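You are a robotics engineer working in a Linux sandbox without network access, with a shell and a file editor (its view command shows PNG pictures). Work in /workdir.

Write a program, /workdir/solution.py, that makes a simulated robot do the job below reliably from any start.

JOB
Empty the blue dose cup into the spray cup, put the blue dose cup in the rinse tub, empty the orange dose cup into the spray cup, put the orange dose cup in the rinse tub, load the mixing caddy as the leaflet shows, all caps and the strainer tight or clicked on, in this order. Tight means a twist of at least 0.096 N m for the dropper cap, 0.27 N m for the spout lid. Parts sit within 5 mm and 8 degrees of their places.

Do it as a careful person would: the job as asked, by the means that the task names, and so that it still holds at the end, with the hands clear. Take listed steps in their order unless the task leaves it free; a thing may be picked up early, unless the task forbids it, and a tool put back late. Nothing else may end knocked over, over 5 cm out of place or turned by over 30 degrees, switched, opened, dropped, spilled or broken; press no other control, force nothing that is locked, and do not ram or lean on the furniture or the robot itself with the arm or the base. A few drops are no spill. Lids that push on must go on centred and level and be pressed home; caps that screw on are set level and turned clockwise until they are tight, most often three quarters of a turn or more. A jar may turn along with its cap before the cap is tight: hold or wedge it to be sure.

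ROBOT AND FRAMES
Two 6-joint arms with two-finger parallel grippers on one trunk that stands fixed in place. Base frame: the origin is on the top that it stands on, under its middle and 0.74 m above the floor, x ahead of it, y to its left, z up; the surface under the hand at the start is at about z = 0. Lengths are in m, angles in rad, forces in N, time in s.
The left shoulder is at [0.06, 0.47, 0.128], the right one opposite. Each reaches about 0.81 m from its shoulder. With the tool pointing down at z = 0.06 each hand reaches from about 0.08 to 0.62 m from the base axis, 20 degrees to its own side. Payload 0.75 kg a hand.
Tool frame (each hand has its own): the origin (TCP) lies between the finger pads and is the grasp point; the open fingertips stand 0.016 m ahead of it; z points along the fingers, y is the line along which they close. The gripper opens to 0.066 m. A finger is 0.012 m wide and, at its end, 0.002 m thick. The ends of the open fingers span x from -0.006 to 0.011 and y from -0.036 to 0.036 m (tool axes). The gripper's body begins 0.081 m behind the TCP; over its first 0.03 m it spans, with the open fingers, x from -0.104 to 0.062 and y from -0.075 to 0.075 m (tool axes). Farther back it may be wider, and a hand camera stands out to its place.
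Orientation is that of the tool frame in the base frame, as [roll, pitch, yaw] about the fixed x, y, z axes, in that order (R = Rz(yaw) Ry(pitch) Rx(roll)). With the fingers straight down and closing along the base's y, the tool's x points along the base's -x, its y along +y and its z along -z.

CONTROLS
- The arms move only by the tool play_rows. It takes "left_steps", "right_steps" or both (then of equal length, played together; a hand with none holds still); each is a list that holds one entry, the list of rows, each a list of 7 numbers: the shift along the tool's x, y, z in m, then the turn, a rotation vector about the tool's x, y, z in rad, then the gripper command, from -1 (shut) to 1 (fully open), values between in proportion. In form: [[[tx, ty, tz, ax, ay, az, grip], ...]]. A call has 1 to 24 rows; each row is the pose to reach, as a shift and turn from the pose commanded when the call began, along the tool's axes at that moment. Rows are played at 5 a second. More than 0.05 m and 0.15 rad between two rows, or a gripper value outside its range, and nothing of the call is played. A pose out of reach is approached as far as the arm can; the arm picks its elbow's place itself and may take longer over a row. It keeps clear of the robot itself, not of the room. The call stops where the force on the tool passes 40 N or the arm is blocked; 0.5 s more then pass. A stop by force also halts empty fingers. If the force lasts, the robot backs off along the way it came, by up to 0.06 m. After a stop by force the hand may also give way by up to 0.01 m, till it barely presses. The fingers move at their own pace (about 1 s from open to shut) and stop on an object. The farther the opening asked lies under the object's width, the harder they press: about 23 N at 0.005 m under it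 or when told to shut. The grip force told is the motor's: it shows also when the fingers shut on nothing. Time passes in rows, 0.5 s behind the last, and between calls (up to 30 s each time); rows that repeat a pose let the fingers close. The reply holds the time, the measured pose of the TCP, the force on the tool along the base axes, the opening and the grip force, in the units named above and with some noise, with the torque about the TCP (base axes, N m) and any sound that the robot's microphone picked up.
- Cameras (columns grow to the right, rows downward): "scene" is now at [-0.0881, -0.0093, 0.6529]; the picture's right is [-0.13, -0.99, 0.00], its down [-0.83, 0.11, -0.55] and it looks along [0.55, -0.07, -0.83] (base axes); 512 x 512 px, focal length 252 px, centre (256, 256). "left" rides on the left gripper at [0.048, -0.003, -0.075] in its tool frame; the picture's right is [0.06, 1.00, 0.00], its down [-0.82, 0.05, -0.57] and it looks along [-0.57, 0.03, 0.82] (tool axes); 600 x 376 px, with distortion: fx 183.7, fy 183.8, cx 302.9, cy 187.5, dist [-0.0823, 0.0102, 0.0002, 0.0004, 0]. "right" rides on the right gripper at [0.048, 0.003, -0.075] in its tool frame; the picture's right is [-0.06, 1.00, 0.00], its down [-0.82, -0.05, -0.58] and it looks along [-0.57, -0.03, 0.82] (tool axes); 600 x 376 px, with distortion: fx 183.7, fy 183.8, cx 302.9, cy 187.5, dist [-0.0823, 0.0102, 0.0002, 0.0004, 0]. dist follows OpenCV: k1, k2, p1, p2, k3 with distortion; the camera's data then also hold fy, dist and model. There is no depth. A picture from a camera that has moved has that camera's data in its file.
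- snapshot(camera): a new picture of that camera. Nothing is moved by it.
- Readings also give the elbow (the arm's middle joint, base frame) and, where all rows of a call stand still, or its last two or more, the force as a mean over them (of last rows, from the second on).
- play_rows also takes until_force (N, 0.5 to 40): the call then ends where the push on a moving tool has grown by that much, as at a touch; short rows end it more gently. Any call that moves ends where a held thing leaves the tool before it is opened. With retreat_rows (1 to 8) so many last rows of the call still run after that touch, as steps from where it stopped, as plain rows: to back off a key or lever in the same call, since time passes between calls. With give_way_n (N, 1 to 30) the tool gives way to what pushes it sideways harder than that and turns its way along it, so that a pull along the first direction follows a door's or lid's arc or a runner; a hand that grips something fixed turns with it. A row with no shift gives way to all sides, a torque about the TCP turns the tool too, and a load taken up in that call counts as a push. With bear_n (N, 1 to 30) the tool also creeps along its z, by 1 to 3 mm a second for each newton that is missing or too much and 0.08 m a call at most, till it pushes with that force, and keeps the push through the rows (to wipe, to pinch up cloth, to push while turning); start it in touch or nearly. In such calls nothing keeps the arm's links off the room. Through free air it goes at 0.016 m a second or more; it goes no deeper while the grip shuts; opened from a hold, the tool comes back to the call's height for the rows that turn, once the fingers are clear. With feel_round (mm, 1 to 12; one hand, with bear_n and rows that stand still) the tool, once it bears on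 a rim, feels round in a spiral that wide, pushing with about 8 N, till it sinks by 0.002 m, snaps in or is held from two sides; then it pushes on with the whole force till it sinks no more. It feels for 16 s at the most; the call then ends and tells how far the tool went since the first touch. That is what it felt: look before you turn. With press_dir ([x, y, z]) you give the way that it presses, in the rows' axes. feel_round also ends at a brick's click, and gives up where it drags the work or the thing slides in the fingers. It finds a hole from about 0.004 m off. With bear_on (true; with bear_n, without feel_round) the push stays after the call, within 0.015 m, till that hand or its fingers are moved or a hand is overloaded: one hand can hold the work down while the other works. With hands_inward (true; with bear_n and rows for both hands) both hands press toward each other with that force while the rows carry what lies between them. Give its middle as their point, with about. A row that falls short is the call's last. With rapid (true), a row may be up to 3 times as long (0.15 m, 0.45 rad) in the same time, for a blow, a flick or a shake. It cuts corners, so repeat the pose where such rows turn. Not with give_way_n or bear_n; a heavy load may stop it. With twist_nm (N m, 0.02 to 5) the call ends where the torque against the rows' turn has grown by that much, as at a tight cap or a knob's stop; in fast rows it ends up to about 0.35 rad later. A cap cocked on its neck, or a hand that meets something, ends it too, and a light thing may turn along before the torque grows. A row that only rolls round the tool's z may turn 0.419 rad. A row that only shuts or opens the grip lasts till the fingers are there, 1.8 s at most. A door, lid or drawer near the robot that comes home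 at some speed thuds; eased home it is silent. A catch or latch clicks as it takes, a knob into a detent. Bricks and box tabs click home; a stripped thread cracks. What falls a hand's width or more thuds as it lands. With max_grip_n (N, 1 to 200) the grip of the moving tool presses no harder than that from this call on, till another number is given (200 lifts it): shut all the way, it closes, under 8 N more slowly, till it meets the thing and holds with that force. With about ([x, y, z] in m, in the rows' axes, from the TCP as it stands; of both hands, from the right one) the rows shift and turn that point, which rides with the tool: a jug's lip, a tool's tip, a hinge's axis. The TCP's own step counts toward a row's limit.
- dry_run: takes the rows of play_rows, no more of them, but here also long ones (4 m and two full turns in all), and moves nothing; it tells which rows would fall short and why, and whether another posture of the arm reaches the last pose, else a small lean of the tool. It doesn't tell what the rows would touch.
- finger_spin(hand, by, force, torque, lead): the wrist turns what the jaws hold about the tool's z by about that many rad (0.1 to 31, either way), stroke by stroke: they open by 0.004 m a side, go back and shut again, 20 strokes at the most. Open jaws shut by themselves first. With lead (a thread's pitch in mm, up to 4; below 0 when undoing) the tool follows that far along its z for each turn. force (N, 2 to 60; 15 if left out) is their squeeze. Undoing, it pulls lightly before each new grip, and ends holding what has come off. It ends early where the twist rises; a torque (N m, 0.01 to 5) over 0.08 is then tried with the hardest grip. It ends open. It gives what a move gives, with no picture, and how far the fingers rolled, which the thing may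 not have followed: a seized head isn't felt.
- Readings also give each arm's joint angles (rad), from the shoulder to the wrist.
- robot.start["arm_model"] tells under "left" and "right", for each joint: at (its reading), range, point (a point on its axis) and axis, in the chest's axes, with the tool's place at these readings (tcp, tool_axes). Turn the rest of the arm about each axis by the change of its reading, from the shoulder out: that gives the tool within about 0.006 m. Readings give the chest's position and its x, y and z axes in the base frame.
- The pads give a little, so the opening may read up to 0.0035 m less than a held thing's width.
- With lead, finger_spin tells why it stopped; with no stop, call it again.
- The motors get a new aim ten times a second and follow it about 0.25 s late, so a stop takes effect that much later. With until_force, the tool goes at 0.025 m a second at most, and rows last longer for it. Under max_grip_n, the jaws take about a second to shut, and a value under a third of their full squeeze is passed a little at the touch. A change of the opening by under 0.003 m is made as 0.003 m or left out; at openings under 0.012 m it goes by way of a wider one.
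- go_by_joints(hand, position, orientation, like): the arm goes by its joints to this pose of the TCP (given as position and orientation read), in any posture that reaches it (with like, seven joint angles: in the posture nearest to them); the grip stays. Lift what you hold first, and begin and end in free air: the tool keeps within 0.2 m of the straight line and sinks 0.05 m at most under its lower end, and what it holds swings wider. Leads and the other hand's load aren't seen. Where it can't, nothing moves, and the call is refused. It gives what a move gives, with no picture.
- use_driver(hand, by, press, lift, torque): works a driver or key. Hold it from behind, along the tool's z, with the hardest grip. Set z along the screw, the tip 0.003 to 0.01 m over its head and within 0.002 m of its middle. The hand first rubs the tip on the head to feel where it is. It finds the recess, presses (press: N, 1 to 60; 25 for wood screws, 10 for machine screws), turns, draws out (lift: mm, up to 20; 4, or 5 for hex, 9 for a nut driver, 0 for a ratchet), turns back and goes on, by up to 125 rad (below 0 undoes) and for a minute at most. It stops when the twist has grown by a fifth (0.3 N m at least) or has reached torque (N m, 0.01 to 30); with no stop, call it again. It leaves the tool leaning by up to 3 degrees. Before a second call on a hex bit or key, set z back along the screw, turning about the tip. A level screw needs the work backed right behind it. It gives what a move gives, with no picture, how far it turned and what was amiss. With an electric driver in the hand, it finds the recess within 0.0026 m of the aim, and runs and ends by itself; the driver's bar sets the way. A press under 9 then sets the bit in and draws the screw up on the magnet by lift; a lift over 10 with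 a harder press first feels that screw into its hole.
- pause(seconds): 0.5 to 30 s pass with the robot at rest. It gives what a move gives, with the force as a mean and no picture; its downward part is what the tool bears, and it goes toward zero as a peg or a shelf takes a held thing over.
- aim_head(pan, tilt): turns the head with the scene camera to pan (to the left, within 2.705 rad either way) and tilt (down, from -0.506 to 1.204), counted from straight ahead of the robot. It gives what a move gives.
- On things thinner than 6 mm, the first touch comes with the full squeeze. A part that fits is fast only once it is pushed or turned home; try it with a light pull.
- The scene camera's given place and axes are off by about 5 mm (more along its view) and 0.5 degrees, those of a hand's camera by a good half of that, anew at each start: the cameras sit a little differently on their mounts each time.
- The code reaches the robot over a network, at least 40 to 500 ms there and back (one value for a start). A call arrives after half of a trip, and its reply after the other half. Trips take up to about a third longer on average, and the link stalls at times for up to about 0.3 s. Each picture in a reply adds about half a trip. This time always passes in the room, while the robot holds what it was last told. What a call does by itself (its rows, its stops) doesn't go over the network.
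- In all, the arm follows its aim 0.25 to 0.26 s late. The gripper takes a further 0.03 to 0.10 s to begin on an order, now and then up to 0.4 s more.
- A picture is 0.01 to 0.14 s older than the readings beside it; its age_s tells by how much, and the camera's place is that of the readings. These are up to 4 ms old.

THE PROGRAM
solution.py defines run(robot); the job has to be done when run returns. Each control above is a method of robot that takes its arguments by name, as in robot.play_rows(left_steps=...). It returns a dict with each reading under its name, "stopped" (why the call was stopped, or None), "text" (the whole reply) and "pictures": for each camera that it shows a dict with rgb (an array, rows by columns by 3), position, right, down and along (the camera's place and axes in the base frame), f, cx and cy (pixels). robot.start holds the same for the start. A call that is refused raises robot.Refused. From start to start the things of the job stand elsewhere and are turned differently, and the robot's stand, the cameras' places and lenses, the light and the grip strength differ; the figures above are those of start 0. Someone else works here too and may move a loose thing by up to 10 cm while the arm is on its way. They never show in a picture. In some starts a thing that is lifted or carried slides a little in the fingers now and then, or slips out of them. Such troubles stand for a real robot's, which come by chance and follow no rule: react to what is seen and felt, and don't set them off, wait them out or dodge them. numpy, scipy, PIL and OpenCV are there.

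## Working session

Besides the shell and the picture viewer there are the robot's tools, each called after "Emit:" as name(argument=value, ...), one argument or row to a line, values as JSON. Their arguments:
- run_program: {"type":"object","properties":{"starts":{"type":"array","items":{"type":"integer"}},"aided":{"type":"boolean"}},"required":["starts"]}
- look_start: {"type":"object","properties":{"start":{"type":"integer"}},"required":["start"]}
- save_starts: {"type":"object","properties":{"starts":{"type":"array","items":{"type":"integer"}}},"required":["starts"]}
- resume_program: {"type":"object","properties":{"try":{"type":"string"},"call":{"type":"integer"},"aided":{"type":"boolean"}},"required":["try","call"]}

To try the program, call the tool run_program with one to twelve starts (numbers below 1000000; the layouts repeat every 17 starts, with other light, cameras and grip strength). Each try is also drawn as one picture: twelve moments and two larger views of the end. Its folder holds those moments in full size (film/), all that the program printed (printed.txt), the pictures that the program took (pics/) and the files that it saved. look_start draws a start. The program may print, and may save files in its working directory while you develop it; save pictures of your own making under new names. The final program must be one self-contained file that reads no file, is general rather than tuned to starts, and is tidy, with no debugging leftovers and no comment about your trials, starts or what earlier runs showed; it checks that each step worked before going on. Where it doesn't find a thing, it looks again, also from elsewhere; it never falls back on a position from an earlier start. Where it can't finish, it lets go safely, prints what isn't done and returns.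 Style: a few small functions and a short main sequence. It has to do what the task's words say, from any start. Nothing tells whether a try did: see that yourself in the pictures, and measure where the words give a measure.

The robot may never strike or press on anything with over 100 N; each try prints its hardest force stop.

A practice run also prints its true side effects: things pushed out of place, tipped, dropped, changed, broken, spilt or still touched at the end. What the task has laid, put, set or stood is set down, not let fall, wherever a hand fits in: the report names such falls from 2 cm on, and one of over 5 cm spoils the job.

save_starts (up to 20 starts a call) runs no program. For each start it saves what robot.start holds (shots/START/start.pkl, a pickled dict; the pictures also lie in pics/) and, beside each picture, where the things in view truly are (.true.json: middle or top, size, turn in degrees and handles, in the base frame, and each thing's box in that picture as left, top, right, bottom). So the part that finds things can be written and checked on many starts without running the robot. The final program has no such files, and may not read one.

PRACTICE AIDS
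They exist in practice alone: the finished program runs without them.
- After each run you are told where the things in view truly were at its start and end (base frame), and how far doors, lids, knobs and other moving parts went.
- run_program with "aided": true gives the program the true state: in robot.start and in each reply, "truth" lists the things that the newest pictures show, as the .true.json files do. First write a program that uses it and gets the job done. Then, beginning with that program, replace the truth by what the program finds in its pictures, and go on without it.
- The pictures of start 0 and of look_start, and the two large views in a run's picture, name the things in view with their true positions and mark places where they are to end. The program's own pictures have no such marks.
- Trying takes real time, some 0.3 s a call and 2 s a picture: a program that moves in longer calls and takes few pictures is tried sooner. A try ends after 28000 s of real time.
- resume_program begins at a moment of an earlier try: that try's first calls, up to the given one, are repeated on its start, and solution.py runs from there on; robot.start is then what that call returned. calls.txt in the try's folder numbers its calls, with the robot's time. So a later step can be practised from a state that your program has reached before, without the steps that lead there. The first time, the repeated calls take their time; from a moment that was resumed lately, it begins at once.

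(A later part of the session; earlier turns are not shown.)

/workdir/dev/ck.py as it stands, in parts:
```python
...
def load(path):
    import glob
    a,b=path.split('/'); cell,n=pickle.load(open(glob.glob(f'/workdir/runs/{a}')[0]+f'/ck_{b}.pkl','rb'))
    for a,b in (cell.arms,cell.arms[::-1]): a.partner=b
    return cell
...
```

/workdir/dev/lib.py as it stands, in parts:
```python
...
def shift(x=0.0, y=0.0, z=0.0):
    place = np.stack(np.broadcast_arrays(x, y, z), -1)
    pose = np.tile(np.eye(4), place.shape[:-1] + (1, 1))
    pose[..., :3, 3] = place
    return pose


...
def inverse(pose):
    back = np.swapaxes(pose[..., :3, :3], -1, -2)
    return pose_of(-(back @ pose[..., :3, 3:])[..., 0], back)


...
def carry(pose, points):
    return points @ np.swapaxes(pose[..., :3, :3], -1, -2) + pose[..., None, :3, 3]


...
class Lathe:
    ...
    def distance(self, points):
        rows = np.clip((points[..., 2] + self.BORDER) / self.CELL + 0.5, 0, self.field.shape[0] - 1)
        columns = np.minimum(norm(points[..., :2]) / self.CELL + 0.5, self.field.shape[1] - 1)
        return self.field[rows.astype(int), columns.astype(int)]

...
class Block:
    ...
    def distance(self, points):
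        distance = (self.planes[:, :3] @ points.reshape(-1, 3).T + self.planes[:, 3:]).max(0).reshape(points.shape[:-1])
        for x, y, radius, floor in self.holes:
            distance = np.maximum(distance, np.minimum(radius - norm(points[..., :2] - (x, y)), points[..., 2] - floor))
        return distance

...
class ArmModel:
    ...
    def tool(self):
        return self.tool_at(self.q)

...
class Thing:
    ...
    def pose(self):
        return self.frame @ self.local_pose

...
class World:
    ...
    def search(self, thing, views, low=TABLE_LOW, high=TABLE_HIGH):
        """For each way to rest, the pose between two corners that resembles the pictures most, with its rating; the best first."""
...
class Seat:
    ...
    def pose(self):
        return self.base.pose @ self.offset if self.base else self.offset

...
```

```bash
cd /workdir; cat src/p6_looking.py src/p9_job.py src/p3_vision.py
```

```text
# ---------------------------------------------------------------- looking

TOUR = ((0.33, 0.06, 0.28), (0.48, 0.25, 0.27), (0.33, 0.38, 0.25), (0.15, 0.2, 0.25),
        (0.2, 0.02, 0.25), (0.42, 0.05, 0.26), (0.33, 0.05, 0.3), (0.35, 0.25, 0.33))


class Cell:
    """The robot with what it believes."""

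    def __init__(self, robot):
        belief = Belief()
        self.robot, self.arms = robot, [Arm(robot, belief, name) for name in SHOULDERS]
        self.world, self.view = World(belief, self.arms), None
        for arm, partner in (self.arms, self.arms[::-1]):
            arm.partner = partner
            arm.take_command()

    def picture(self, camera):
        self.view = self.world.view(camera, self.robot.snapshot(camera=camera.name)["pictures"][camera.name])
        if camera in self.arms:
            camera.q = self.view.setting
        return self.view

    def look(self, camera, *focus, vague=False):
        """Takes a picture and corrects the belief with it; gives for each thing the share of its outline that was found."""
        world = self.world
        camera.forget_posture()
        view, before = self.picture(camera), world.belief.saved()
        shares = world.correct(view, world.known(), vague_slot=camera.slot if vague else None)
        shares.pop(world["leaflet"], None)
        strays = [thing for thing, share in shares.items() if share < (WELL_FOUND_SHARE if thing in focus else FOUND_SHARE)]
        if strays and not vague:
            world.belief.restore(before)
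            world.correct(view, [thing for thing in world.known() if thing not in strays])
            shares.update({thing: world.follow_up(thing, view) for thing in strays if thing in focus or not thing.rides})
        for thing, share in shares.items():
            thing.doubted = share < (0.6 if thing.doubted else MISSED_SHARE)
        return shares

    def aim(self, arm, target, distance, earlier=(), side=None):
        """Points a hand's camera at a place."""
        travel(self.world, arm, *islice(viewpoints(self.world, arm, np.asarray(target), distance, earlier, side), 0, 24, 3))

    def free_arms(self, near=0):
        """The arms that hold nothing, the one nearer to a place first."""
        return sorted((arm for arm in self.arms if not self.world.load_of(arm)), key=lambda arm: norm(arm.told_shoulder[:3, 3] - near))

    def rest(self, *arms):
        """Takes some free arms, or all, out of the way, the higher hand first."""
        for arm in 2 * sorted(arms or self.free_arms(), key=lambda arm: -arm.tool[2, 3]):
            if effort(arm.q, HOME) > 0.1:
                with suppress(Trouble):
                    travel(self.world, arm, HOME)


def tour(cell, vague_looks=0):
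    """Pictures of the whole table from the free hands."""
    views = []
    for arm in cell.free_arms():
        postures = []
        for x, y, distance in TOUR:
            with suppress(Trouble):
                cell.aim(arm, (x, y * np.sign(arm.told_shoulder[Y, 3]), 0), distance + cell.world.whims() / 30, postures)
                cell.look(arm, vague=len(postures) < vague_looks)
                postures.append(arm.q)
                views.append(cell.view)
        cell.rest(arm)
    return views


def look_round(cell, place, distance, count):
    """Pictures of a place from several sides, from the nearest free hand that can take them."""
    views = []
    for arm in cell.free_arms(place):
        with suppress(Trouble):
            while len(views) < count:
                if arm.partner in cell.free_arms():
                    cell.rest(arm.partner)
                cell.aim(arm, place, distance, [view.setting for view in views if view.camera is arm])
                cell.look(arm)
                views.append(cell.view)
    return views


def find_furniture(cell):
    """Finds caddy, boards and tub in the scene picture: the cups' board is left of the caddy, the bottles' right of it."""
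    world, view = cell.world, cell.picture(cell.world.head)
    for name in FLOOR_HEIGHTS:
        low, high = TABLE_LOW.copy(), TABLE_HIGH.copy()
        if name.endswith("board"):
            (low if name == "cup board" else high)[Y] = world["caddy"].middle[Y]
        for pose, _ in world.search(world[name], [view], low, high):
            world[name].put(pose, world.resting_spread(world[name], 8 * MM))
    world.correct(view, world.known())
    for flat in world.known():
        world.unsettle(flat)
    return view


def survey(cell):
    """Looks over the whole table with both hands, which also shows the errors of arms and cameras, and finds all things."""
    world = cell.world
    for arm in cell.arms:
        arm.follow([HOME])
    views = [find_furniture(cell), *tour(cell, vague_looks=3)]
    world.correct(views[0], world.known())
    for view in views:
        view.refresh()
    world.locate([world[name] for name in FLOOR_HEIGHTS if not world[name].known], views)
    world.locate([world["leaflet"]], views, low=world["caddy"].middle[:2] + (0.08, -0.4))
    world.locate([world[name] for name in PARTS], views)
    world.unseen_height = 0
    for thing in sorted((world[name] for name in PARTS), key=lambda thing: (not thing.known, thing.middle[Y])):
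        with suppress(Trouble):
            find(cell, thing)


def inspect(cell, thing):
    """Looks at a thing closely from two sides and decides anew how it rests; false if it is not there."""
    world = cell.world
    views = look_round(cell, thing.middle, 0.07 + 1.2 * thing.shape.reach, 2) or [cell.picture(world.head)]
    world.reconsider(thing, views, 0.025)
    thing.doubted = False
    return world.agreement(thing, views) >= (FOUND_SHARE if thing.base else 0.5)


def find_open_end(cell, cap):
    """Looks at one end of a loose cap, which is dark inside if it is the open one, and turns the belief over if need be."""
    turned_over = shift(z=cap.shape.height) @ turn(X, np.pi)
    for arm, top in product(cell.free_arms(cap.middle), (True, False)):
        end = turned_over if top else np.eye(4)
        with suppress(Trouble):
            cell.aim(arm, (cap.pose @ end)[:3, 3], 0.08, side=-(cap.pose @ end)[:3, 2])
            cell.look(arm, cap)
            inside, rim = (cell.view.brightness(carry(cap.pose @ end, share * cap.shape.radius * circle(24))) for share in (0.4, 0.9))
            if (inside < 0.65 * rim) == top:
                cap.put(cap.pose @ turned_over, spread(MM, 0.5 * MM, DEG, DEG))
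            return


def find(cell, thing):
    """Makes sure where a thing is: looks where it was last seen, then round that place, then over the whole table."""
    world = cell.world
    reaches = [0.14] * thing.known + [1] * (1 if thing.base else 2)
    while not (thing.known and inspect(cell, thing) or thing.base and not reaches):
        cell.rest()
        if not reaches:
            raise Trouble(f"the {thing.name} is nowhere to be seen")
        reach, world.unseen_height = reaches.pop(0), thing.shape.height + 0.02
        views = [cell.picture(world.head), *(tour(cell) if reach == 1 else look_round(cell, thing.middle, 0.24, 4))]
        world.unseen_height = 0
        world.reconsider(thing, views, reach)
    if thing.name in (*DROPPER_CAPS, "dust cap") and not thing.base:
        find_open_end(cell, thing)


# ---------------------------------------------------------------- the job

TRIES = 6


def height_over_floor(world, thing):
    skin = carry(thing.pose, thing.shape.skin)
    return (skin[:, Z] - world.floor_under(skin)).min()


def park(cell, thing):
    """Puts a held thing down by touch, on a free seat if it can get there."""
    world, arm = cell.world, thing.holder
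    with suppress(Trouble):
        seat = turned_seat(world, arm, thing, stopover(world, thing, 0)[0])
        travel(world, arm, arm.joints_to(tool_for(thing, seat, 0.025)))
    height = height_over_floor(world, thing) + 5 * MM
    with suppress(Trouble):
        lower(thing, Seat(None, shift(z=-height) @ thing.pose, height))
    with suppress(Trouble):
        let_go(cell, thing)
    thing.doubted = True


def recover(cell, keep_load):
    """Frees the hands from what they touch and takes them out of the way, with a load that they still have or after parking it."""
    world = cell.world
    for arm in sorted(cell.arms, key=lambda arm: -arm.tool[2, 3]):
        load = world.load_of(arm)
        if load and arm.width < 0.6 * arm.grip.width:
            load.put(shift(z=-height_over_floor(world, load)) @ load.pose, spread(4 * MM, 2 * MM, 3 * DEG, 0))
            load.doubted, load = True, None
        with suppress(Trouble):
            if load and keep_load:
                load.loosen(SLIDE_SPREAD)
                raised = arm.joints_to(shift(z=0.04) @ arm.tool)
                travel(world, arm, *(raised * (share, 1, 1, 1, 1, 1) for share in (0.4, 0.7, 1)))
                cell.look(arm, load)
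            elif not load and room(world, arm, arm.q) < 0.01:
                back_off(arm, max(arm.width + 0.014, arm.opening))
    cell.rest()
    for arm in cell.arms:
        if world.load_of(arm) and not keep_load:
            park(cell, world.load_of(arm))


def review(cell, needed):
    """Looks for the things that a step needs if they are in doubt, and for all others that pictures did not bear out."""
    for thing in list(cell.world.things.values()):
        if thing in needed and not thing.known or thing.doubted and not thing.holder:
            try:
                find(cell, thing)
            except Trouble:
                if thing in needed:
                    raise
    cell.rest()


def attempt(cell, action, *arguments):
    """Does a step; after a mishap it frees the hands, looks where the things are, and tries again."""
    things = [item.base if isinstance(item, Seat) else item for item in arguments]
    for failures in range(TRIES):
        cell.world.whim = max(failures - 1, 0)
        try:
            if failures:
                recover(cell, keep_load=failures % 3)
            review(cell, things)
            return action(cell, *arguments)
        except (Trouble, cell.robot.Refused) as trouble:
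            reason = trouble
            for thing in things:
                thing.doubted = True
    raise Trouble(reason)


def look_over(cell, *things):
    for thing in things:
        look_round(cell, thing.middle, 0.22, 2)
        cell.rest()


def steps_of_job(world):
    """The steps in their order, each as its words, an action and the action's arguments."""
    cup, caddy, tub = world["spray cup"], world["caddy"], world["rinse tub"]
    seats = {name: Seat(caddy, shift(x, y, floor), caddy.shape.height - floor) for name, (x, y, _, floor) in HOLES.items()}
    seats.update({name: Seat(tub, shift(x, 0, FLOOR_HEIGHTS[tub.name])) for name, x in zip(DOSE_CUPS, (0.035, -0.035))})

    def placing(name, verb="put"):
        return f"{verb} the {name} in the {seats[name].base.name}", put, world[name], seats[name]

    for name in DOSE_CUPS:
        yield f"empty the {name}", empty, world[name], cup, seats[name]
        yield placing(name)
    for jars in BOTTLES, [cup.name]:
        yield from map(placing, jars)
        for name in jars:
            yield f"screw the {THREADS[name].cap} on the {name}", close, world[name], world[THREADS[name].cap]
            yield placing(name, "keep")
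    spout = SHAPES["capped spray cup"].height
    yield "click the strainer in", click_on, world["strainer"], Seat(cup, shift(z=spout - 8.5 * MM), 8.5 * MM)
    yield "click the dust cap on", click_on, world["dust cap"], Seat(cup, shift(z=spout - 9 * MM), 18 * MM)
    yield "look the work over", look_over, caddy, tub
    yield from (placing(name, "leave") for name in seats)


def run(robot):
    cell = Cell(robot)
    steps = list(steps_of_job(cell.world))
    try:
        survey(cell)
        while steps:
            attempt(cell, *steps[0][1:])
            steps.pop(0)
    except (Trouble, robot.Refused) as trouble:
        with suppress(robot.Refused):
            recover(cell, keep_load=False)
        print(f"Giving up, as {trouble}. Not done: " + "; ".join(step[0] for step in steps))
    cell.rest()


# ---------------------------------------------------------------- pictures

TABLE_RGB = np.array([119, 148, 127], np.float32)
# Ranges of hue, saturation and brightness, in the light that gives the table TABLE_RGB.
PALETTE = (
    (TABLE, (-170, -120), (0.045, 0.14), (-0.9, 0.4)),
    (GROUND, (-170, -120), (0.05, 0.14), (-0.8, 0.4)),
    (GROUND, (-65, -25), (0.06, 0.16), (-0.6, 0.4)),
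    (WOOD, (-65, -25), (0.045, 0.14), (-1.3, 0.35)),
    (BLACK, (-360, 360), (-1, 0.045), (-9, -0.35)),
    (BLACK, (-360, 360), (-1, 0.11), (-9, -0.95)),
    (GREY, (-360, 360), (-1, 0.042), (-9, 0.2)),
    (GREY, (-360, 360), (-1, 0.11), (-9, -0.95)),
    (SLATE, (-360, 360), (-1, 0.035), (-0.55, 0.0)),
    (WHITE, (-360, 360), (-1, 0.045), (-0.12, 9)),
    (ORANGE, (-62, -20), (0.165, 1), (-9, 9)),
    (BLUE, (98, 142), (0.115, 1), (-9, 0.5)),
    (BLUE, (95, 155), (0.06, 1), (-9, -0.5)),
    (SKY, (100, 170), (0.025, 0.22), (-0.45, 9)),
    (YELLOW, (-108, -66), (0.12, 1), (-0.9, 9)),
    (RED, (-14, 14), (0.16, 1), (-9, 9)),
    (PURPLE, (42, 88), (0.07, 1), (-9, 0.4)),
)


@lru_cache
def colour_table():
    """How surely each shade is each colour, from 0 to 1."""
    red, green, blue = grid(*[np.arange(80) * 4.0 + 2] * 3).T
    total = red + green + blue + 30
    features = (np.arctan2(blue - green, red - green) / DEG, np.hypot(blue - green, red - green) / total,
                np.log(total / (TABLE_RGB.sum() + 30)))
    table = np.zeros((len(total), OTHER + 1), np.float32)
    for colour, *ranges in PALETTE:
        inside = [np.clip(0.5 + np.minimum(value - low, high - value) / blur, 0, 1)
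                  for value, (low, high), blur in zip(features, ranges, (12, 0.025, 0.2))]
        table[:, colour] = np.maximum(table[:, colour], np.prod(inside, 0))
    return table


def shade_of(rgb):
    cell = np.clip(rgb / 4, 0, 79).astype(np.int32)
    return (cell[..., 0] * 80 + cell[..., 1]) * 80 + cell[..., 2]


def told_camera(picture):
    axes = Rotation.from_matrix(np.stack([picture["right"], picture["down"], picture["along"]], -1))
    return pose_of(picture["position"], axes.as_matrix())


class View:
    """A picture with the camera that took it and the robot's parts as they stood."""

    def __init__(self, camera, picture, robot_bodies):
        self.camera, self.rgb, self.robot_bodies = camera, picture["rgb"], robot_bodies
        self.setting = camera.setting(told_camera(picture))
        self.focal = np.array([picture["f"], picture.get("fy", picture["f"])])
        self.centre = np.array([picture["cx"], picture["cy"]]) - 0.5
        self.lens = picture.get("dist", np.zeros(5))
        pixels = self.rgb[::2, ::2].reshape(-1, 3).astype(np.float32)
        table = pixels[(pixels[:, 1] > 1.15 * pixels[:, 0]) & (pixels[:, 1] > 1.08 * pixels[:, 2]) & (pixels[:, 1] > 50)]
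        if len(table) > 1500:
            camera.gain = TABLE_RGB / np.median(table, 0)
        self.gain, self.shades = camera.gain, shade_of(self.rgb * camera.gain)
        self.refresh()

    def refresh(self):
        self.pose = self.camera.camera_at(self.setting)
        self.eye = self.pose[:3, 3]

    def twists(self):
        return self.camera.belief.twists(self.camera.slot, lambda errors: self.camera.camera_at(self.setting, errors))

    def project(self, points):
        """Pixels of points, and whether they lie in the picture."""
        x, y, depth = (self.pose[:3, :3].T @ (points - self.eye).reshape(-1, 3).T).reshape(3, *points.shape[:-1])
        x, y = x / np.maximum(depth, 1e-3), y / np.maximum(depth, 1e-3)
        (k1, k2, p1, p2), square = self.lens[:4], x * x + y * y
        scale = 1 + square * (k1 + k2 * square) + 2 * (p2 * x + p1 * y)
        column = (x * scale + square * p2) * self.focal[0] + self.centre[0]
        row = (y * scale + square * p1) * self.focal[1] + self.centre[1]
        inside = (column > 3) & (row > 3) & (column < self.rgb.shape[1] - 4) & (row < self.rgb.shape[0] - 4) & (square < 5)
        return np.stack([column, row], -1).clip(-100, 1000), inside

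    def shades_at(self, points):
        pixels, inside = self.project(points)
        cells = (pixels * inside[..., None] + 0.5).astype(int)
        return self.shades[cells[..., 1], cells[..., 0]], inside

    def brightness(self, points):
        pixels = self.project(points)[0][None].astype(np.float32)
        return np.median(cv2.remap(self.rgb, pixels, None, cv2.INTER_LINEAR).sum(-1))

    def strips(self, pixels, normals, offsets):
        """The colours along a line across each outline point."""
        lines = pixels[:, None] + offsets[:, None] * normals[:, None]
        image, sideways = self.rgb.astype(np.float32), normals[:, None, ::-1] * (1, -1)
        return sum(cv2.remap(image, (lines + k * sideways).astype(np.float32), None, cv2.INTER_CUBIC, borderMode=cv2.BORDER_REPLICATE)
                   for k in (-1, 0, 1)) * (self.gain / 3)


def hidden(eye, points, bodies, margin):
    """Whether the lines of sight to points pass through one of the bodies, or nearer to it than the margin."""
    length, rays = norm(points - eye), unit(points - eye)
    blocked = np.zeros(len(points), bool)
    for shape, pose in bodies:
        middle = pose[:3, :3] @ shape.opaque.middle + pose[:3, 3] - eye
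        nearest = rays @ middle
        half = np.sqrt(np.maximum((shape.opaque.reach + margin) ** 2 - middle @ middle + nearest ** 2, 0))
        start, end = np.maximum(nearest - half, 0), np.minimum(nearest + half, length - 2 * MM)
        near = np.nonzero((start < end) & ~blocked)[0]
        if not len(near):
            continue
        way = np.linspace(start[near], end[near], 24, axis=-1)
        distance = shape.opaque.distance(carry(inverse(pose), eye + way[..., None] * rays[near, None]))
        blocked[near] = (distance < np.minimum(0.1 * (length[near, None] - way) - 0.8 * MM, margin)).any(-1)
    return blocked


def find_edges(view, outline, pixels, normals, reach):
    """For each outline point: how far out along its normal the fitting edge lies, and how sure that is."""
    offsets = np.arange(-np.ceil(reach.max()) - 4, np.ceil(reach.max()) + 4.1, 0.5)
    strips = view.strips(pixels, normals, offsets)
    strength = 2 * norm(gaussian_filter1d(strips, 1.2, axis=1, order=1))
    inner = gaussian_filter1d(colour_table()[shade_of(strips), outline["inner"][:, None]], 1.0, axis=1)
    before, behind = np.roll(inner, 4, 1), np.roll(inner, -4, 1)
    clear, crease = (outline["inner"] == CLEAR)[:, None], (outline["inner"] == outline["outer"])[:, None]
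    fine = np.clip((5 - reach[:, None]) / 2.5, 0, 1)
    colours = np.where(crease, 0, np.maximum(before - behind, 0)) + fine * np.where(clear, 0.5, 0.08 + 0.3 * before)
    peak = (strength >= np.roll(strength, 1, 1)) & (strength >= np.roll(strength, -1, 1)) & (np.abs(offsets) <= reach[:, None])
    sureness = peak * np.clip((strength - 2) / 6, 0, 1) * colours
    best = (sureness * np.sqrt(np.minimum(strength, 25)) * np.exp(-(offsets / reach[:, None]) ** 2)).argmax(1).clip(1, len(offsets) - 2)
    rows = np.arange(len(best))
    left, middle, right = (strength[rows, best + k] for k in (-1, 0, 1))
    between = np.clip((left - right) / np.minimum(left - 2 * middle + right, -1e-6), -1, 1)
    return offsets[best] + 0.25 * between, np.minimum(sureness[rows, best], 1)


@lru_cache(None)
def sketch(shape, direction):
    """Pairs of points just inside and outside a shape's outline, and its colour there, from a rough direction."""
    eye = shape.middle + 0.4 * unit(np.array(direction) + 0.01)
    outline = shape.outline(eye)
    outline = outline[(outline["inner"] != outline["outer"]) & (outline["inner"] != CLEAR)]
    outline = outline[~hidden(eye, outline["point"], [(shape, np.eye(4))], -0.5 * MM)]
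    outline = outline[np.linspace(0, len(outline) - 1, min(len(outline), int(24 + 400 * shape.reach))).astype(int)]
    sight = unit(outline["point"] - eye)
    across = unit(np.cross(outline["tangent"], sight))
    across *= np.sign((across * outline["outward"]).sum(-1, keepdims=True)) * np.clip(shape.reach / 5, 3 * MM, 4.5 * MM)
    return np.stack([outline["point"] - across, outline["point"] + across], 1), outline["inner"]


def resemblance(view, shape, poses):
    """How well a picture shows a shape at each of many poses, 1 at best; the more poses, the fewer points."""
    stride = 1 + min(len(poses) // 700, 3)
    poses = shape.facing(poses, view.eye)
    eyes = carry(inverse(poses), view.eye[None])[:, 0]
    directions = np.round(4 * unit(eyes - shape.middle)).astype(int)
    groups, scores = directions @ (100, 10, 1), np.zeros(len(poses))
    for group in np.unique(groups):
        members = groups == group
        direction = directions[members.argmax()]
        pairs, colours = (values[::stride] for values in sketch(shape, tuple(direction)))
        shades, inside = view.shades_at(carry(poses[members], pairs.swapaxes(0, 1)[:, None]))
        inner, outer = colour_table()[shades, colours]
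        ground_inside, ground_outside = colour_table()[shades, np.where(colours == WOOD, TABLE, GROUND)]
        votes = inner * (1 - 0.85 * outer) + 0.45 * (1 - inner) * ((1 - ground_inside) * ground_outside - ground_inside)
        scores[members] = (inside.all(0) * votes).sum(-1) / np.maximum(inside.all(0).sum(-1), 0.6 * len(colours))
    return scores
```

```bash
cd /workdir; cat src/p8_closing.py; cat dev/ck.py dev/full.py dev/l7.py; cat src/p1_geometry.py
```

```text
# ---------------------------------------------------------------- screwing and clicking

STROKE_AZIMUTHS, FEED_PER_AZIMUTH = 11, 0.12 * MM


def side_grips(name, heights):
    return [grip for height in heights for grip in grips(name, height, 8, (60, 50, 70, 80, -60, -70, -80, -90))]


def twist_grips(name, height, depth):
    return grips(name, height, depth, (0, 10, -10, 20, -20), slack=10) + grips(name, height, depth, (30, -30), cost=1.2, slack=10)


SIDE_GRIPS = {"reducer": side_grips("reducer", (55, 80, 105)), "gloss": side_grips("gloss", (45, 62, 80)),
              "paint": side_grips("paint", (38, 48, 60)), "spray cup": side_grips("spray cup", (38, 47, 56))}
TWIST_GRIPS = {**{name: twist_grips(name, 12, 8) for name in DROPPER_CAPS},
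               "spout lid": twist_grips("spout lid", 7, 9)}


def longest_run(fine):
    """The longest row of fine azimuths, clockwise."""
    runs = np.split(np.arange(2 * len(fine)), np.nonzero(~np.tile(fine, 2))[0])
    return max((run[fine[run % len(fine)]] for run in runs), key=len)[::-1] % len(fine)


def twist_choices(world, arm, jar, cap):
    """For each grip on a cap: joint readings at all azimuths, which of them are possible, and the arm's surface there."""
    for grip in TWIST_GRIPS[cap.name]:
        q = arm.joints_to(cap.pose @ AZIMUTHS @ grip.pose)
        fine = limit_room(q) > 0
        if fine.sum() > 2:
            fine[fine] = room(world, arm, q[fine], grip.opening, without=[jar, cap]) > 1.5 * MM
            yield grip, fine, np.concatenate([carry(pose, shape.skin) for shape, pose in arm.bodies(q, grip.opening)[:-1]], -2)


def side_holds(world, arm, jar, cap):
    """The least awkward ways to hold a jar by its side, a few for each grip."""
    for grip in SIDE_GRIPS[jar.name]:
        tools = jar.pose @ AZIMUTHS @ grip.pose
        q = arm.joints_to(np.array([tools, tools @ shift(z=-0.04)]))
        fine = np.nonzero((limit_room(q) > 0).all(0))[0]
        if len(fine):
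            fine = fine[room(world, arm, q[:, fine], grip.opening, without=[jar, cap]).min(0) > 1.5 * MM]
        for azimuth in fine[np.argsort(posture_cost(q[0, fine]))][:5:2]:
            yield Hold(arm, grip, AZIMUTHS[azimuth] @ grip.pose), q[0, azimuth]


def plan_twist(world, jar, cap):
    """One arm's hold on a jar and the other's on its cap that leave room for long strokes."""
    best = (-np.inf, None, None)
    for twister, holder in (world.arms, world.arms[::-1]):
        choices = list(twist_choices(world, twister, jar, cap))
        for hold, q in side_holds(world, holder, jar, cap):
            bodies = holder.bodies(q, hold.grip.width)[:-1]
            for grip, fine, skin in choices:
                costs = grip.cost + posture_cost(q) / 2 + world.whims()
                if 2 * np.log(np.clip(len(longest_run(fine)), 1, STROKE_AZIMUTHS)) - costs <= best[0]:
                    continue
                gaps = np.zeros(len(fine))
                gaps[fine] = clearance(skin[fine], bodies).min(-1)
                for margin, bonus in ((25 * MM, 0), (15 * MM, -0.7), (7 * MM, -2)):
                    run = longest_run(gaps > margin)[:STROKE_AZIMUTHS]
                    score = 2 * np.log(len(run)) - costs + bonus if len(run) > 2 else -np.inf
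                    if score > best[0]:
                        best = score, hold, Hold(twister, grip, AZIMUTHS[run] @ grip.pose)
    return best


def entry_to(world, cap, twist):
    """The azimuth of a twisting hold, and the slant, at which the hand has most room to come and go."""
    number, slant = grid(np.arange(len(twist.poses)), np.array([0, 20, -20, 35, -35, 50, -50]) * DEG).T
    tools = cap.pose @ twist.poses[number.astype(int)]
    q = twist.arm.joints_to(tools @ standoff(np.array([[0.02], [0.05]]), slant))
    gaps = np.minimum(room(world, twist.arm, q, twist.grip.opening, without=[cap]), 8 * MM + 0.3 * np.minimum(limit_room(q), 0)).min(0)
    best = np.argmax(gaps - 2 * MM * np.abs(slant) - 0.03 * MM * np.abs(number - number.mean()))
    return int(number[best]), slant[best]


def swing(cap, twist, goal):
    """Turns the open hand round the cap to one of its azimuths."""
    q = twist.arm.joints_to(cap.pose @ twist.poses)
    now = effort(twist.arm.q, q).argmin()
    twist.arm.go(q[np.linspace(now, goal, abs(goal - now) + 1).round().astype(int)], 0.03)


def stroke(cell, cap, twist, count, upright, torque):
    """Grips the cap and turns it through a number of azimuths, easing it toward a pose; true if its torque was reached."""
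    arm = twist.arm
    swing(cap, twist, 0)
    confirm(cell, arm, cap)
    arm.settle(cap.pose @ twist.poses[0], 1.2 * MM)
    squeeze(arm, cap, twist.grip)
    way_back = gap(cap.pose, upright) * (1, 1, 0, 1, 1, 0)
    way_back *= min(0.7, 2 * MM / (norm(way_back[:2]) + 1e-9))
    shares = np.linspace(0, 1, count + 1)[1:, None]
    tools = cap.pose @ nudge(shares * way_back) @ shift(z=-FEED_PER_AZIMUTH * np.arange(count)) @ twist.poses[1:count + 1]
    resisted = not arm.follow(subdivided([arm.q, *arm.joints_to(tools)], 0.032)[:21], free=False, twist_nm=torque)
    if resisted and "torque" not in arm.stopped:
        raise Trouble(f"the {arm.name} arm was stopped: {arm.stopped}")
    arm.follow([arm.q], free=False)
    arm.set_fingers(twist.grip.opening)
    cap.turned += count * 10 * DEG
    cap.jostle()
    confirm(cell, arm, cap)
    return resisted


def screw_on(cell, jar, cap):
    """Holds a jar with one hand and turns the cap on it with the other, until it resists in two strokes running."""
    world, upright = cell.world, along(cap.pose[:3, 3], jar.pose[:3, 2], cap.pose[:3, 0])
    _, hold, twist = plan_twist(world, jar, cap)
    if not hold:
        raise Trouble(f"there is no room for both hands at the {jar.name}")
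    approach(cell, jar, hold)
    squeeze(hold.arm, jar, hold.grip)
    jar.jostle()
    entry, twist.slant = entry_to(world, cap, twist)
    approach(cell, cap, Hold(twist.arm, twist.grip, twist.poses[entry], twist.slant))
    resisted, enough = 0, cap.turned + 1200 * DEG
    while resisted < 2 and cap.turned < enough:
        count = min(len(twist.poses) - 1, 3 if resisted else STROKE_AZIMUTHS)
        resisted = (resisted + 1) * stroke(cell, cap, twist, count, upright, THREADS[jar.name].torque)
    swing(cap, twist, entry)
    for hand in twist, hold:
        back_off(hand.arm, hand.grip.opening, hand.slant)
        world.unsettle(jar)
        cell.look(hand.arm, jar, cap)
        cell.rest(hand.arm)
    overlap = jar.shape.height - Seat(jar, np.eye(4)).miss(cap)[Z]
    if resisted < 2 or (cap.turned < 270 * DEG and overlap < THREADS[jar.name].tight - 2.5 * MM):
        raise Trouble(f"the {cap.name} does not get tight")


def close(cell, jar, cap):
    """Sets a cap on its jar, where both hands can get at it, and screws it tight; the two are then one thing."""
    world, overlap = cell.world, THREADS[jar.name].loose
    seat = Seat(jar, shift(z=jar.shape.height - overlap), overlap)

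    def cost():
        with imagined(cap, seat):
            return 5.5 - plan_twist(world, jar, cap)[0]

    if cap.base is not jar:
        cap.turned = 0
        if not cap.holder:
            make_room(cell, jar, cost)
    if not cap.turned:
        put(cell, cap, seat)
    screw_on(cell, jar, cap)
    jar.name = "capped " + jar.name
    world.unsettle(jar)
    del world.things[cap.name]


def press(cell, part, snapped):
    """Pushes on a part's top with the shut fingertips, harder and harder until it has snapped home."""
    world = cell.world
    holds = [shift(z=part.shape.height) @ turn(Y, np.pi + lean * DEG) @ shift(-3.5 * MM, 0, -0.016) for lean in (0, 12, -12, 24, -24)]
    costs = np.array([[holding_costs(world, arm, part, Seat(None, part.pose), hold, 0) + number / 2
                       for number, hold in enumerate(holds)] for arm in world.arms])
    if not np.isfinite(costs.min()):
        raise Trouble(f"neither hand can press on the {part.name}")
    side, number, azimuth = np.unravel_index(costs.argmin(), costs.shape)
    arm, hold = world.arms[side], AZIMUTHS[azimuth] @ holds[number]
    arm.opening = 0
    travel(world, arm, arm.joints_to(shift(z=0.03) @ part.pose @ hold))
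    confirm(cell, arm, part)
    arm.settle(shift(z=3 * MM) @ part.pose @ hold, MM)
    for force in 8, 14, 19, 24, 28:
        home = snapped()
        arm.go([arm.joints_to(shift(z=-2 * MM) @ part.pose @ hold)], 0.004, push=-force * UP)
        if home:
            break
    arm.glide(shift(z=0.03) @ part.pose @ hold, 0.01)
    part.jostle()
    arm.opening = OPENING
    cell.rest()


def click_on(cell, part, seat):
    """Sets a part in its place and presses it home."""
    before = cell.arms[0].snaps

    def snapped():
        return cell.arms[0].snaps > before

    put(cell, part, seat)
    press(cell, part, snapped)
    if not (snapped() or inspect(cell, part) and seat.miss(part)[Z] < -2 * MM):
        raise Trouble(f"the {part.name} does not click on")
from dv import *
def load(path):
    import glob
    a,b=path.split('/'); cell,n=pickle.load(open(glob.glob(f'/workdir/runs/{a}')[0]+f'/ck_{b}.pkl','rb'))
    for a,b in (cell.arms,cell.arms[::-1]): a.partner=b
    return cell
def why(w,arm,q,width=None,without=()):
    out=[]
    for i,(shape,pose) in enumerate(arm.bodies(q,width)[:-1]):
        p=carry(pose,shape.skin)
        for name,b in [(t.name,(t.shape,t.pose)) for t in w.known() if t not in without]+[('fix%d'%k,f) for k,f in enumerate(FIXTURES)]+[('partner%d'%k,f) for k,f in enumerate(arm.partner.bodies())]:
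            out.append((round(float(1000*clearance(p,[b]).min()),1),i,name))
        out.append((round(float(1000*p[:,2].min()),1),i,'table'))
    return sorted(out)[:3]
# dev: the whole job with tracing and a checkpoint before each step
from tr import *
CFG=json.load(open('/workdir/dev/cfg.json'))
_rec=World.reconsider
def reconsider(self,thing,views,reach):
    p=thing.pose; _rec(self,thing,views,reach); g=gap(p,thing.pose)
    if np.abs(g).max()>1e-9: note('reconsidered',thing.name,(p[:3,3]).round(3),round(tilt_of(p)/DEG),'->',thing.pose[:3,3].round(3),round(tilt_of(thing.pose)/DEG))
    if reach>.1 or CFG.get('keep_views'): os.makedirs('views',exist_ok=True); c=G['cell']; R=c.robot; c.robot=None; [setattr(a,'robot',None) for a in c.arms]; pickle.dump((c,thing,views),open(f'views/{R.n}_{thing.name}.pkl','wb')); c.robot=R; [setattr(a,'robot',R) for a in c.arms]
World.reconsider=reconsider
_pt=lib.plan_twist
def plan_twist(*a):
    r=_pt(*a); note('plan_twist',short(r)); return r
lib.plan_twist=plan_twist
def gaps(cell):
    note('GAPS',' '.join(f'{abbr(t.name)}:{truth_gap(t)[0]},{truth_gap(t)[2]}/{truth_gap(t)[3]}' for t in cell.world.known(PARTS) if truth_gap(t)))
@guarded
def run(robot):
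    cell=begin(robot,CFG.get('ck')); R=G['R']
    if not CFG.get('ck'): cell.steps=list(steps_of_job(cell.world)); cell.number=0
    try:
        if not CFG.get('ck'): lib.survey(cell); note('FOUND',' '.join(f'{abbr(t.name)}:{t.middle.round(3)},{tilt_of(t.pose)/DEG:.0f}' if t.known else abbr(t.name)+':MISSING' for t in cell.world.things.values())); gaps(cell)
        while cell.steps and cell.number<CFG.get('until',99):
            checkpoint(cell,str(cell.number)); note('STEP',cell.number,cell.steps[0][0],'real',round(time.time()-T0))
            attempt(cell,*cell.steps[0][1:]); cell.steps.pop(0); cell.number+=1
        print('DONE',cell.number); note('DONE')
    except (Trouble,robot.Refused) as trouble:
        note('GIVING UP',trouble); print('GIVING UP at',cell.number,trouble)
        with suppress(robot.Refused): lib.recover(cell,False)
    cell.rest(); checkpoint(cell,'end')
from ck import *
c=load('037_start0/16'); w=c.world; t=w['strainer']
print(t.pose[:3,3].round(3),t.pose[:3,2].round(2),w['caddy'].middle)
for arm in w.arms:
  for g in GRIPS['strainer']:
        tools=t.pose@AZIMUTHS@g.pose; q=arm.joints_to(np.array([tools,tools@shift(z=-.05),shift(z=.02)@tools]))
        ok=np.nonzero(tilt_of(tools)>100*DEG)[0]
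        if not len(ok): continue
        lr=limit_room(q).min(0); rm=room(w,arm,q,g.opening,without=[t]).min(0)
        i=ok[np.argmax(np.minimum(lr[ok]/30,rm[ok]))]
        print(arm.name,round(np.arctan2(-g.pose[0,2],-g.pose[2,2])/DEG),round(g.width*1000),'lr',limit_room(q[:,i]).min().round(2),why(w,arm,q[0,i],g.opening,[t])[:2],why(w,arm,q[1,i],g.opening,[t])[:1],round(tools[i,2,1],2))
"""Pours both dose cups into the spray cup, rinses them and loads the mixing caddy.

All things are known by their shapes and colours. One Kalman filter holds their poses together with
the errors of the arms and cameras, and each picture corrects it through the outlines that it shows.
Grips, paths and pours are chosen by trying many of them against that model.
"""
from contextlib import contextmanager, suppress
from dataclasses import dataclass
from functools import lru_cache
from itertools import chain, islice, product

import cv2
import numpy as np
from scipy.ndimage import gaussian_filter1d
from scipy.spatial import ConvexHull
from scipy.spatial.transform import Rotation

MM = 0.001
DEG = np.pi / 180
X, Y, Z = 0, 1, 2
UP = np.array([0.0, 0.0, 1.0])


class Trouble(Exception):
    """A step did not work."""


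# ---------------------------------------------------------------- poses (4 x 4, single or stacked)

def shift(x=0.0, y=0.0, z=0.0):
    place = np.stack(np.broadcast_arrays(x, y, z), -1)
    pose = np.tile(np.eye(4), place.shape[:-1] + (1, 1))
    pose[..., :3, 3] = place
    return pose


def turn(axis, angle):
    pose = np.tile(np.eye(4), np.shape(angle) + (1, 1))
    i, j = (axis + 1) % 3, (axis + 2) % 3
    pose[..., i, i] = pose[..., j, j] = np.cos(angle)
    pose[..., j, i], pose[..., i, j] = np.sin(angle), -np.sin(angle)
    return pose


def pose_of(place, rotation):
    pose = shift(*np.moveaxis(np.asarray(place, float), -1, 0))
    pose[..., :3, :3] = rotation
    return pose


def nudge(step):
    """The pose that a shift and a rotation vector make."""
    step = np.asarray(step, float)
    return pose_of(step[..., :3], Rotation.from_rotvec(step[..., 3:]).as_matrix())


def displaced(pose, step):
    """A pose after a shift and a turn about its own place, both in the base's axes."""
    return pose_of(pose[..., :3, 3] + step[..., :3], nudge(step)[..., :3, :3] @ pose[..., :3, :3])


def inverse(pose):
    back = np.swapaxes(pose[..., :3, :3], -1, -2)
    return pose_of(-(back @ pose[..., :3, 3:])[..., 0], back)


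def gap(start, end):
    """Shift and rotation vector from one pose to another, in the axes of the first."""
    step = inverse(start) @ end
    return np.concatenate([step[..., :3, 3], Rotation.from_matrix(step[..., :3, :3]).as_rotvec()], -1)


def carry(pose, points):
    return points @ np.swapaxes(pose[..., :3, :3], -1, -2) + pose[..., None, :3, 3]


def adjoint(pose):
    """Takes a small step in the axes of this pose to the same step in the axes of its parent."""
    rotation = pose[:3, :3]
    return np.block([[rotation, np.cross(pose[:3, 3], rotation.T).T], [np.zeros((3, 3)), rotation]])


def norm(vectors):
    return np.sqrt(np.einsum("...i,...i", vectors, vectors))


def unit(vectors):
    return vectors / (norm(vectors)[..., None] + 1e-12)


def along(place, axis, toward=(0.6, 0.64, 0.48)):
    """The pose at a place with its z along an axis and its x as near to a direction as can be."""
    axis = np.broadcast_to(unit(np.asarray(axis, float)), np.shape(place))
    side = unit(np.cross(axis, toward))
    return pose_of(place, np.stack([np.cross(side, axis), side, axis], -1))


def tilt_of(pose):
    return np.arccos(np.clip(pose[..., 2, 2], -1, 1))


def lies(pose):
    return tilt_of(pose) > 45 * DEG


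def grid(*axes):
    return np.stack(np.meshgrid(*axes, indexing="ij"), -1).reshape(-1, len(axes))


# ---------------------------------------------------------------- the arms' build

SHOULDERS = {"left": (0.06, 0.47, 0.128), "right": (0.06, -0.47, 0.128)}
JOINT_SIGNS = {"left": np.array([-1, 1, 1, -1, 1, -1]), "right": np.ones(6)}
UPPER_ARM, UPPER_BEND = np.hypot(0.06, 0.3), np.arctan2(0.06, 0.3)
FOREARM, HAND = 0.3, 0.1997
JOINTS_LOW = np.array([-2.6, -1.7, 0.55, -2.9, 0.2, -2.95])
JOINTS_HIGH = np.array([2.6, 1.17, 3.0, 2.9, 2.14, 2.95])
OPENING = 0.066


def link_poses(q):
    """Poses of elbow, wrist and tool, seen from the shoulder."""
    q = np.moveaxis(q, -1, 0)
    elbow = turn(Z, q[0]) @ turn(Y, q[1]) @ shift(0.06, 0, 0.3) @ turn(Y, q[2])
    wrist = elbow @ shift(z=FOREARM) @ turn(Z, q[3]) @ turn(Y, q[4])
    return elbow, wrist, wrist @ turn(Z, q[5]) @ shift(z=HAND)


def joints_for(tool):
    """Joint angles, with the elbow up, for tool poses seen from the shoulder; a straight arm if too far."""
    wrist = tool[..., :3, 3] - HAND * tool[..., :3, 2]
    waist = np.arctan2(wrist[..., 1], wrist[..., 0])
    cosine = (norm(wrist) ** 2 - UPPER_ARM ** 2 - FOREARM ** 2) / (2 * UPPER_ARM * FOREARM)
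    bend = np.arccos(np.clip(cosine, -1, 1))
    lean = (np.arctan2(norm(wrist[..., :2]), wrist[..., 2])
            - np.arctan2(FOREARM * np.sin(bend), UPPER_ARM + FOREARM * np.cos(bend)))
    rest = turn(Y, -lean - bend) @ turn(Z, -waist) @ tool
    return np.stack([waist, lean - UPPER_BEND, bend + UPPER_BEND, np.arctan2(rest[..., 1, 2], rest[..., 0, 2]),
                     tilt_of(rest), np.arctan2(rest[..., 2, 1], -rest[..., 2, 0])], -1)


def gravity_loads(q):
    """How hard the arm's own weight pulls on each joint, about 1 at the most."""
    upper, fore = q[..., 1] + UPPER_BEND, q[..., 1] + q[..., 2]
    sin_roll, cos_roll, sin_pitch, cos_pitch = np.sin(q[..., 3]), np.cos(q[..., 3]), np.sin(q[..., 4]), np.cos(q[..., 4])
    hand = np.cos(fore) * cos_roll * sin_pitch + np.sin(fore) * cos_pitch
    return np.stack([0 * fore, 0.5 * np.sin(upper) + 0.4 * np.sin(fore) + 0.1 * hand,
                     0.78 * np.sin(fore) + 0.22 * hand, -np.sin(fore) * sin_roll * sin_pitch,
                     np.sin(fore) * cos_roll * cos_pitch + np.cos(fore) * sin_pitch, 0 * fore], -1)
```

```bash
cd /workdir/dev; export OMP_NUM_THREADS=1; cat > m1.py <<'E'
from ck import *
import re
r=pickle.load(open('/workdir/runs/038_start1/res.pkl','rb'))
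ped=(PEDESTAL,shift(0.06,-0.47))
def clear(tool,half):
    bodies=[(s,tool@shift(y=sg*half)) for sg,s in FINGERS]+[(s,tool) for s in HAND_BLOCKS]
    out=[]
    for s,p in bodies:
        pts=carry(p,s.skin); d=PEDESTAL.distance(carry(inverse(ped[1]),pts)); i=d.argmin(); out.append((round(1000*d[i]),(pts[i]*1000).round()))
    return out
for a,t in r:
    m=re.search(r"row 2: the arm would meet the robot's body; short by ([\d.]+) m and ([\d.]+) rad",t)
    if m and float(m[2])<0.01:
        d=float(m[1]); tool=a[6][1]@shift(z=-d)
        c=clear(tool,a[5]/2); k=np.argmin([x[0] for x in c])
        print(a[0][4:10],a[1],a[2],round(float(a[3]),2),'short',d,[x[0] for x in c],c[k][1],(tool[:3,3]*1000).round())
    elif 'every row' in t:
        c=clear(a[6][1],a[5]/2); print(a[0][4:10],a[1],a[2],round(float(a[3]),2),'OK',[x[0] for x in c])
for s in (1,6):
    c=load(f'037_start{s}/6'); t=c.world['paint']; print(t.pose[:3,3].round(3),t.pose[:3,2].round(2))
E
python3 m1.py | awk 'NR%2==1 || /OK/' | cut -c1-170; python3 m1.py | tail -2
```

```text
start1 14 75 0.34 short 0.051 [44, 44, 62, 84, 29, 86, 86, 84, 84, 86] [ 159. -453.  160.] [ 202. -403.   70.]
start1 14 90 0.34 short 0.034 [45, 48, 55, 84, 33, 84, 84, 84, 84, 85] [ 151. -419.  153.] [ 195. -387.   56.]
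start1 14 105 0.34 short 0.018 [33, 52, 51, 71, 41, 84, 84, 84, 84, 84] [ 164. -397.   35.] [ 189. -379.   39.]
start1 14 -105 -0.34 short 0.023 [52, 76, 38, 53, 41, 84, 84, 84, 84, 84] [ 165. -393.   38.] [ 192. -382.   45.]
start1 14 -120 0.0 short 0.036 [58, 84, 40, 44, 37, 57, 44, 84, 71, 76] [  95. -367.  132.] [ 176. -366.   56.]
start1 14 -135 0.0 short 0.012 [51, 64, 22, 49, 48, 57, 49, 58, 84, 84] [ 157. -390.   20.] [ 178. -373.   31.]
start1 30 -45 -0.34 short 0.078 [63, 78, 50, 55, 50, 80, 73, 84, 84, 84] [ 182. -477.   75.] [ 211. -469.   70.]
start1 30 75 0.34 short 0.053 [45, 45, 63, 84, 32, 87, 86, 84, 84, 86] [ 163. -469.  162.] [ 206. -419.   72.]
start1 30 90 0.34 short 0.044 [47, 47, 60, 84, 32, 84, 84, 84, 84, 87] [ 157. -434.  162.] [ 201. -402.   66.]
start1 30 105 0.34 short 0.033 [43, 51, 54, 82, 39, 84, 84, 84, 84, 84] [ 148. -403.  153.] [ 196. -390.   53.]
start1 30 120 0.34 short 0.025 [34, 56, 52, 67, 50, 83, 73, 84, 84, 84] [ 164. -393.   34.] [ 191. -383.   42.]
start1 30 120 -0.0 short 0.057 [41, 41, 69, 84, 35, 84, 84, 57, 81, 80] [  95. -369.  148.] [ 176. -368.   72.]
start1 30 135 -0.17 short 0.042 [31, 45, 59, 81, 50, 65, 60, 54, 84, 84] [ 150. -377.   29.] [ 169. -365.   49.]
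start1 30 -135 0.0 short 0.036 [54, 76, 31, 48, 48, 67, 53, 69, 84, 84] [ 155. -380.   28.] [ 177. -372.   49.]
start1 46 -45 -0.34 short 0.07 [60, 73, 50, 57, 52, 75, 69, 84, 84, 84] [ 182. -482.   65.] [ 211. -480.   64.]
start1 46 75 0.34 short 0.048 [46, 46, 60, 84, 32, 86, 85, 84, 84, 85] [ 163. -466.  161.] [ 207. -434.   67.]
start1 46 90 0.34 short 0.045 [46, 46, 61, 84, 31, 85, 84, 84, 84, 87] [ 161. -450.  164.] [ 205. -418.   67.]
start1 46 105 0.34 short 0.041 [48, 49, 57, 84, 36, 84, 84, 84, 84, 84] [ 153. -416.  160.] [ 201. -404.   61.]
start1 46 120 0.34 short 0.036 [40, 54, 54, 74, 46, 84, 81, 84, 84, 84] [ 169. -403.   43.] [ 196. -393.   51.]
start1 46 -120 -0.17 short 0.06 [67, 84, 46, 46, 36, 83, 80, 84, 84, 85] [ 123. -383.  164.] [ 191. -386.   76.]
start1 62 -45 -0.34 short 0.059 [55, 68, 47, 58, 54, 69, 64, 84, 84, 84] [ 184. -484.   52.] [ 210. -489.   57.]
start1 62 75 0.34 short 0.043 [46, 46, 57, 84, 32, 85, 84, 84, 84, 84] [ 164. -462.  160.] [ 208. -450.   63.]
start1 62 90 0.34 short 0.044 [46, 46, 60, 84, 32, 84, 84, 84, 84, 87] [ 161. -447.  162.] [ 207. -434.   66.]
start1 62 105 0.34 short 0.045 [48, 48, 59, 84, 34, 84, 84, 84, 84, 85] [ 158. -431.  164.] [ 205. -419.   64.]
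start1 62 120 0.34 short 0.046 [46, 52, 57, 80, 42, 84, 84, 84, 84, 84] [ 149. -398.  157.] [ 200. -404.   59.]
start1 88 90 0.34 short 0.039 [43, 53, 56, 84, 29, 84, 84, 84, 84, 85] [ 160. -455.  152.] [ 209. -461.   56.]
start6 14 75 -0.34 short 0.005 [50, 65, 39, 48, 31, 84, 84, 66, 82, 68] [ 124. -390.  123.] [ 171. -344.   33.]
start6 14 90 0.0 short 0.032 [60, 84, 42, 42, 27, 85, 84, 50, 68, 54] [ 146. -422.  138.] [ 172. -349.   59.]
start6 14 90 -0.34 OK [50, 66, 36, 58, 47, 84, 84, 76, 84, 84]
start6 14 105 0.17 short 0.019 [54, 84, 38, 51, 46, 84, 84, 49, 79, 65] [ 162. -375.   28.] [ 177. -352.   44.]
start6 14 105 0.0 OK [50, 72, 32, 53, 46, 84, 84, 61, 84, 73]
start6 14 105 -0.17 OK [50, 66, 33, 61, 55, 84, 84, 75, 84, 84]
start6 14 105 -0.34 OK [50, 61, 36, 69, 66, 84, 84, 84, 84, 84]
start6 14 -105 0.17 OK [35, 58, 50, 67, 51, 62, 57, 84, 84, 84]
start6 14 -105 0.34 OK [37, 67, 50, 61, 62, 84, 78, 81, 84, 84]
start6 14 -120 0.17 OK [35, 70, 50, 61, 72, 84, 75, 67, 84, 84]
start6 14 -135 0.17 OK [37, 63, 50, 54, 62, 84, 84, 54, 84, 84]
start6 30 75 -0.34 short 0.024 [53, 77, 42, 42, 25, 84, 84, 69, 81, 72] [ 103. -384.  140.] [ 150. -338.   51.]
start6 30 90 -0.17 short 0.032 [57, 84, 43, 43, 27, 85, 84, 63, 78, 69] [ 130. -400.  150.] [ 157. -342.   59.]
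start6 30 90 -0.34 OK [50, 66, 26, 47, 36, 84, 84, 71, 84, 79]
start6 30 105 0.34 short 0.077 [79, 79, 40, 40, 42, 84, 84, 28, 68, 70] [ 140. -414.  174.] [ 178. -374.   95.]
start6 30 105 0.0 short 0.031 [58, 84, 45, 48, 40, 84, 84, 57, 82, 73] [ 161. -421.  140.] [ 165. -348.   57.]
start6 30 105 -0.34 OK [50, 61, 27, 58, 53, 84, 84, 82, 84, 84]
start6 30 -105 0.34 OK [28, 56, 50, 61, 50, 84, 75, 81, 84, 84]
start6 30 120 0.17 short 0.009 [52, 74, 26, 51, 53, 76, 67, 56, 84, 82] [ 145. -374.   22.] [ 162. -350.   34.]
start6 30 120 0.0 OK [50, 65, 22, 53, 54, 73, 65, 67, 84, 84]
start6 30 120 -0.17 OK [50, 60, 25, 61, 62, 70, 63, 82, 84, 84]
start6 30 120 -0.34 OK [50, 55, 29, 69, 63, 67, 60, 84, 84, 84]
start6 30 -120 0.17 OK [25, 59, 50, 61, 58, 77, 68, 67, 84, 84]
start6 30 135 0.0 OK [50, 57, 25, 59, 68, 52, 51, 84, 74, 84]
start6 30 -135 0.17 OK [27, 63, 50, 54, 62, 84, 84, 54, 84, 84]
start6 46 90 -0.17 short 0.053 [70, 84, 37, 37, 22, 89, 85, 64, 77, 76] [ 115. -397.  171.] [ 141. -338.   80.]
start6 46 105 0.17 short 0.084 [84, 84, 35, 35, 34, 87, 84, 44, 75, 68] [ 161. -449.  175.] [ 164. -362.  106.]
start6 46 105 -0.17 short 0.033 [57, 84, 47, 48, 40, 84, 84, 70, 84, 84] [ 146. -399.  154.] [ 151. -342.   59.]
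start6 46 -105 0.17 short 0.035 [47, 47, 58, 84, 37, 74, 63, 84, 81, 85] [ 142. -399.  157.] [ 146. -342.   62.]
start6 46 120 0.34 short 0.059 [76, 84, 50, 51, 59, 84, 84, 44, 84, 84] [ 159. -408.  159.] [ 173. -366.   73.]
start6 46 120 0.0 short 0.027 [55, 82, 37, 52, 53, 84, 82, 66, 84, 84] [ 151. -374.   35.] [ 156. -348.   50.]
start6 46 120 -0.34 short 0.008 [50, 58, 29, 62, 64, 72, 64, 84, 84, 84] [ 143. -373.   29.] [ 148. -344.   34.]
start6 46 135 0.0 short 0.013 [52, 63, 26, 61, 70, 54, 52, 81, 81, 84] [ 145. -374.   22.] [ 154. -348.   35.]
start6 62 75 -0.34 short 0.043 [60, 84, 36, 36, 21, 85, 86, 76, 80, 81] [  66. -378.  158.] [ 114. -331.   68.]
start6 62 105 -0.17 short 0.055 [70, 84, 45, 45, 38, 84, 84, 72, 84, 89] [ 136. -395.  175.] [ 141. -338.   80.]
start6 62 -105 0.17 short 0.054 [43, 43, 69, 84, 34, 82, 72, 84, 82, 89] [ 131. -395.  175.] [ 136. -338.   80.]
start6 62 120 0.34 short 0.099 [82, 84, 50, 54, 65, 84, 84, 53, 84, 87] [ 173. -422.  116.] [ 178. -377.  105.]
start6 62 120 0.0 short 0.058 [71, 84, 52, 53, 53, 84, 84, 69, 84, 85] [ 153. -388.  109.] [ 157. -348.   76.]
start6 62 120 -0.34 short 0.024 [53, 66, 38, 61, 61, 82, 73, 84, 84, 84] [ 135. -369.   42.] [ 140. -340.   47.]
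start6 62 -120 0.34 short 0.025 [39, 60, 52, 68, 59, 84, 84, 80, 84, 84] [ 138. -369.   41.] [ 136. -338.   50.]
start6 62 -135 0.17 short 0.029 [35, 65, 53, 65, 71, 84, 86, 64, 84, 84] [ 143. -372.   36.] [ 146. -343.   49.]
start6 88 105 -0.34 short 0.046 [58, 84, 50, 52, 37, 84, 84, 84, 84, 84] [ 107. -373.  169.] [ 112. -333.   65.]
start6 88 120 -0.34 short 0.046 [57, 78, 48, 62, 53, 84, 84, 84, 84, 84] [ 118. -355.   52.] [ 123. -334.   60.]
start6 88 -135 0.17 short 0.063 [54, 70, 63, 81, 69, 84, 90, 78, 84, 84] [ 138. -359.   54.] [ 141. -339.   69.]
[ 0.182 -0.346  0.018] [-1.   -0.02  0.01]
[ 0.174 -0.378  0.018] [ 0.18 -0.98 -0.  ]
[ 0.182 -0.346  0.018] [-1.   -0.02  0.01]
```

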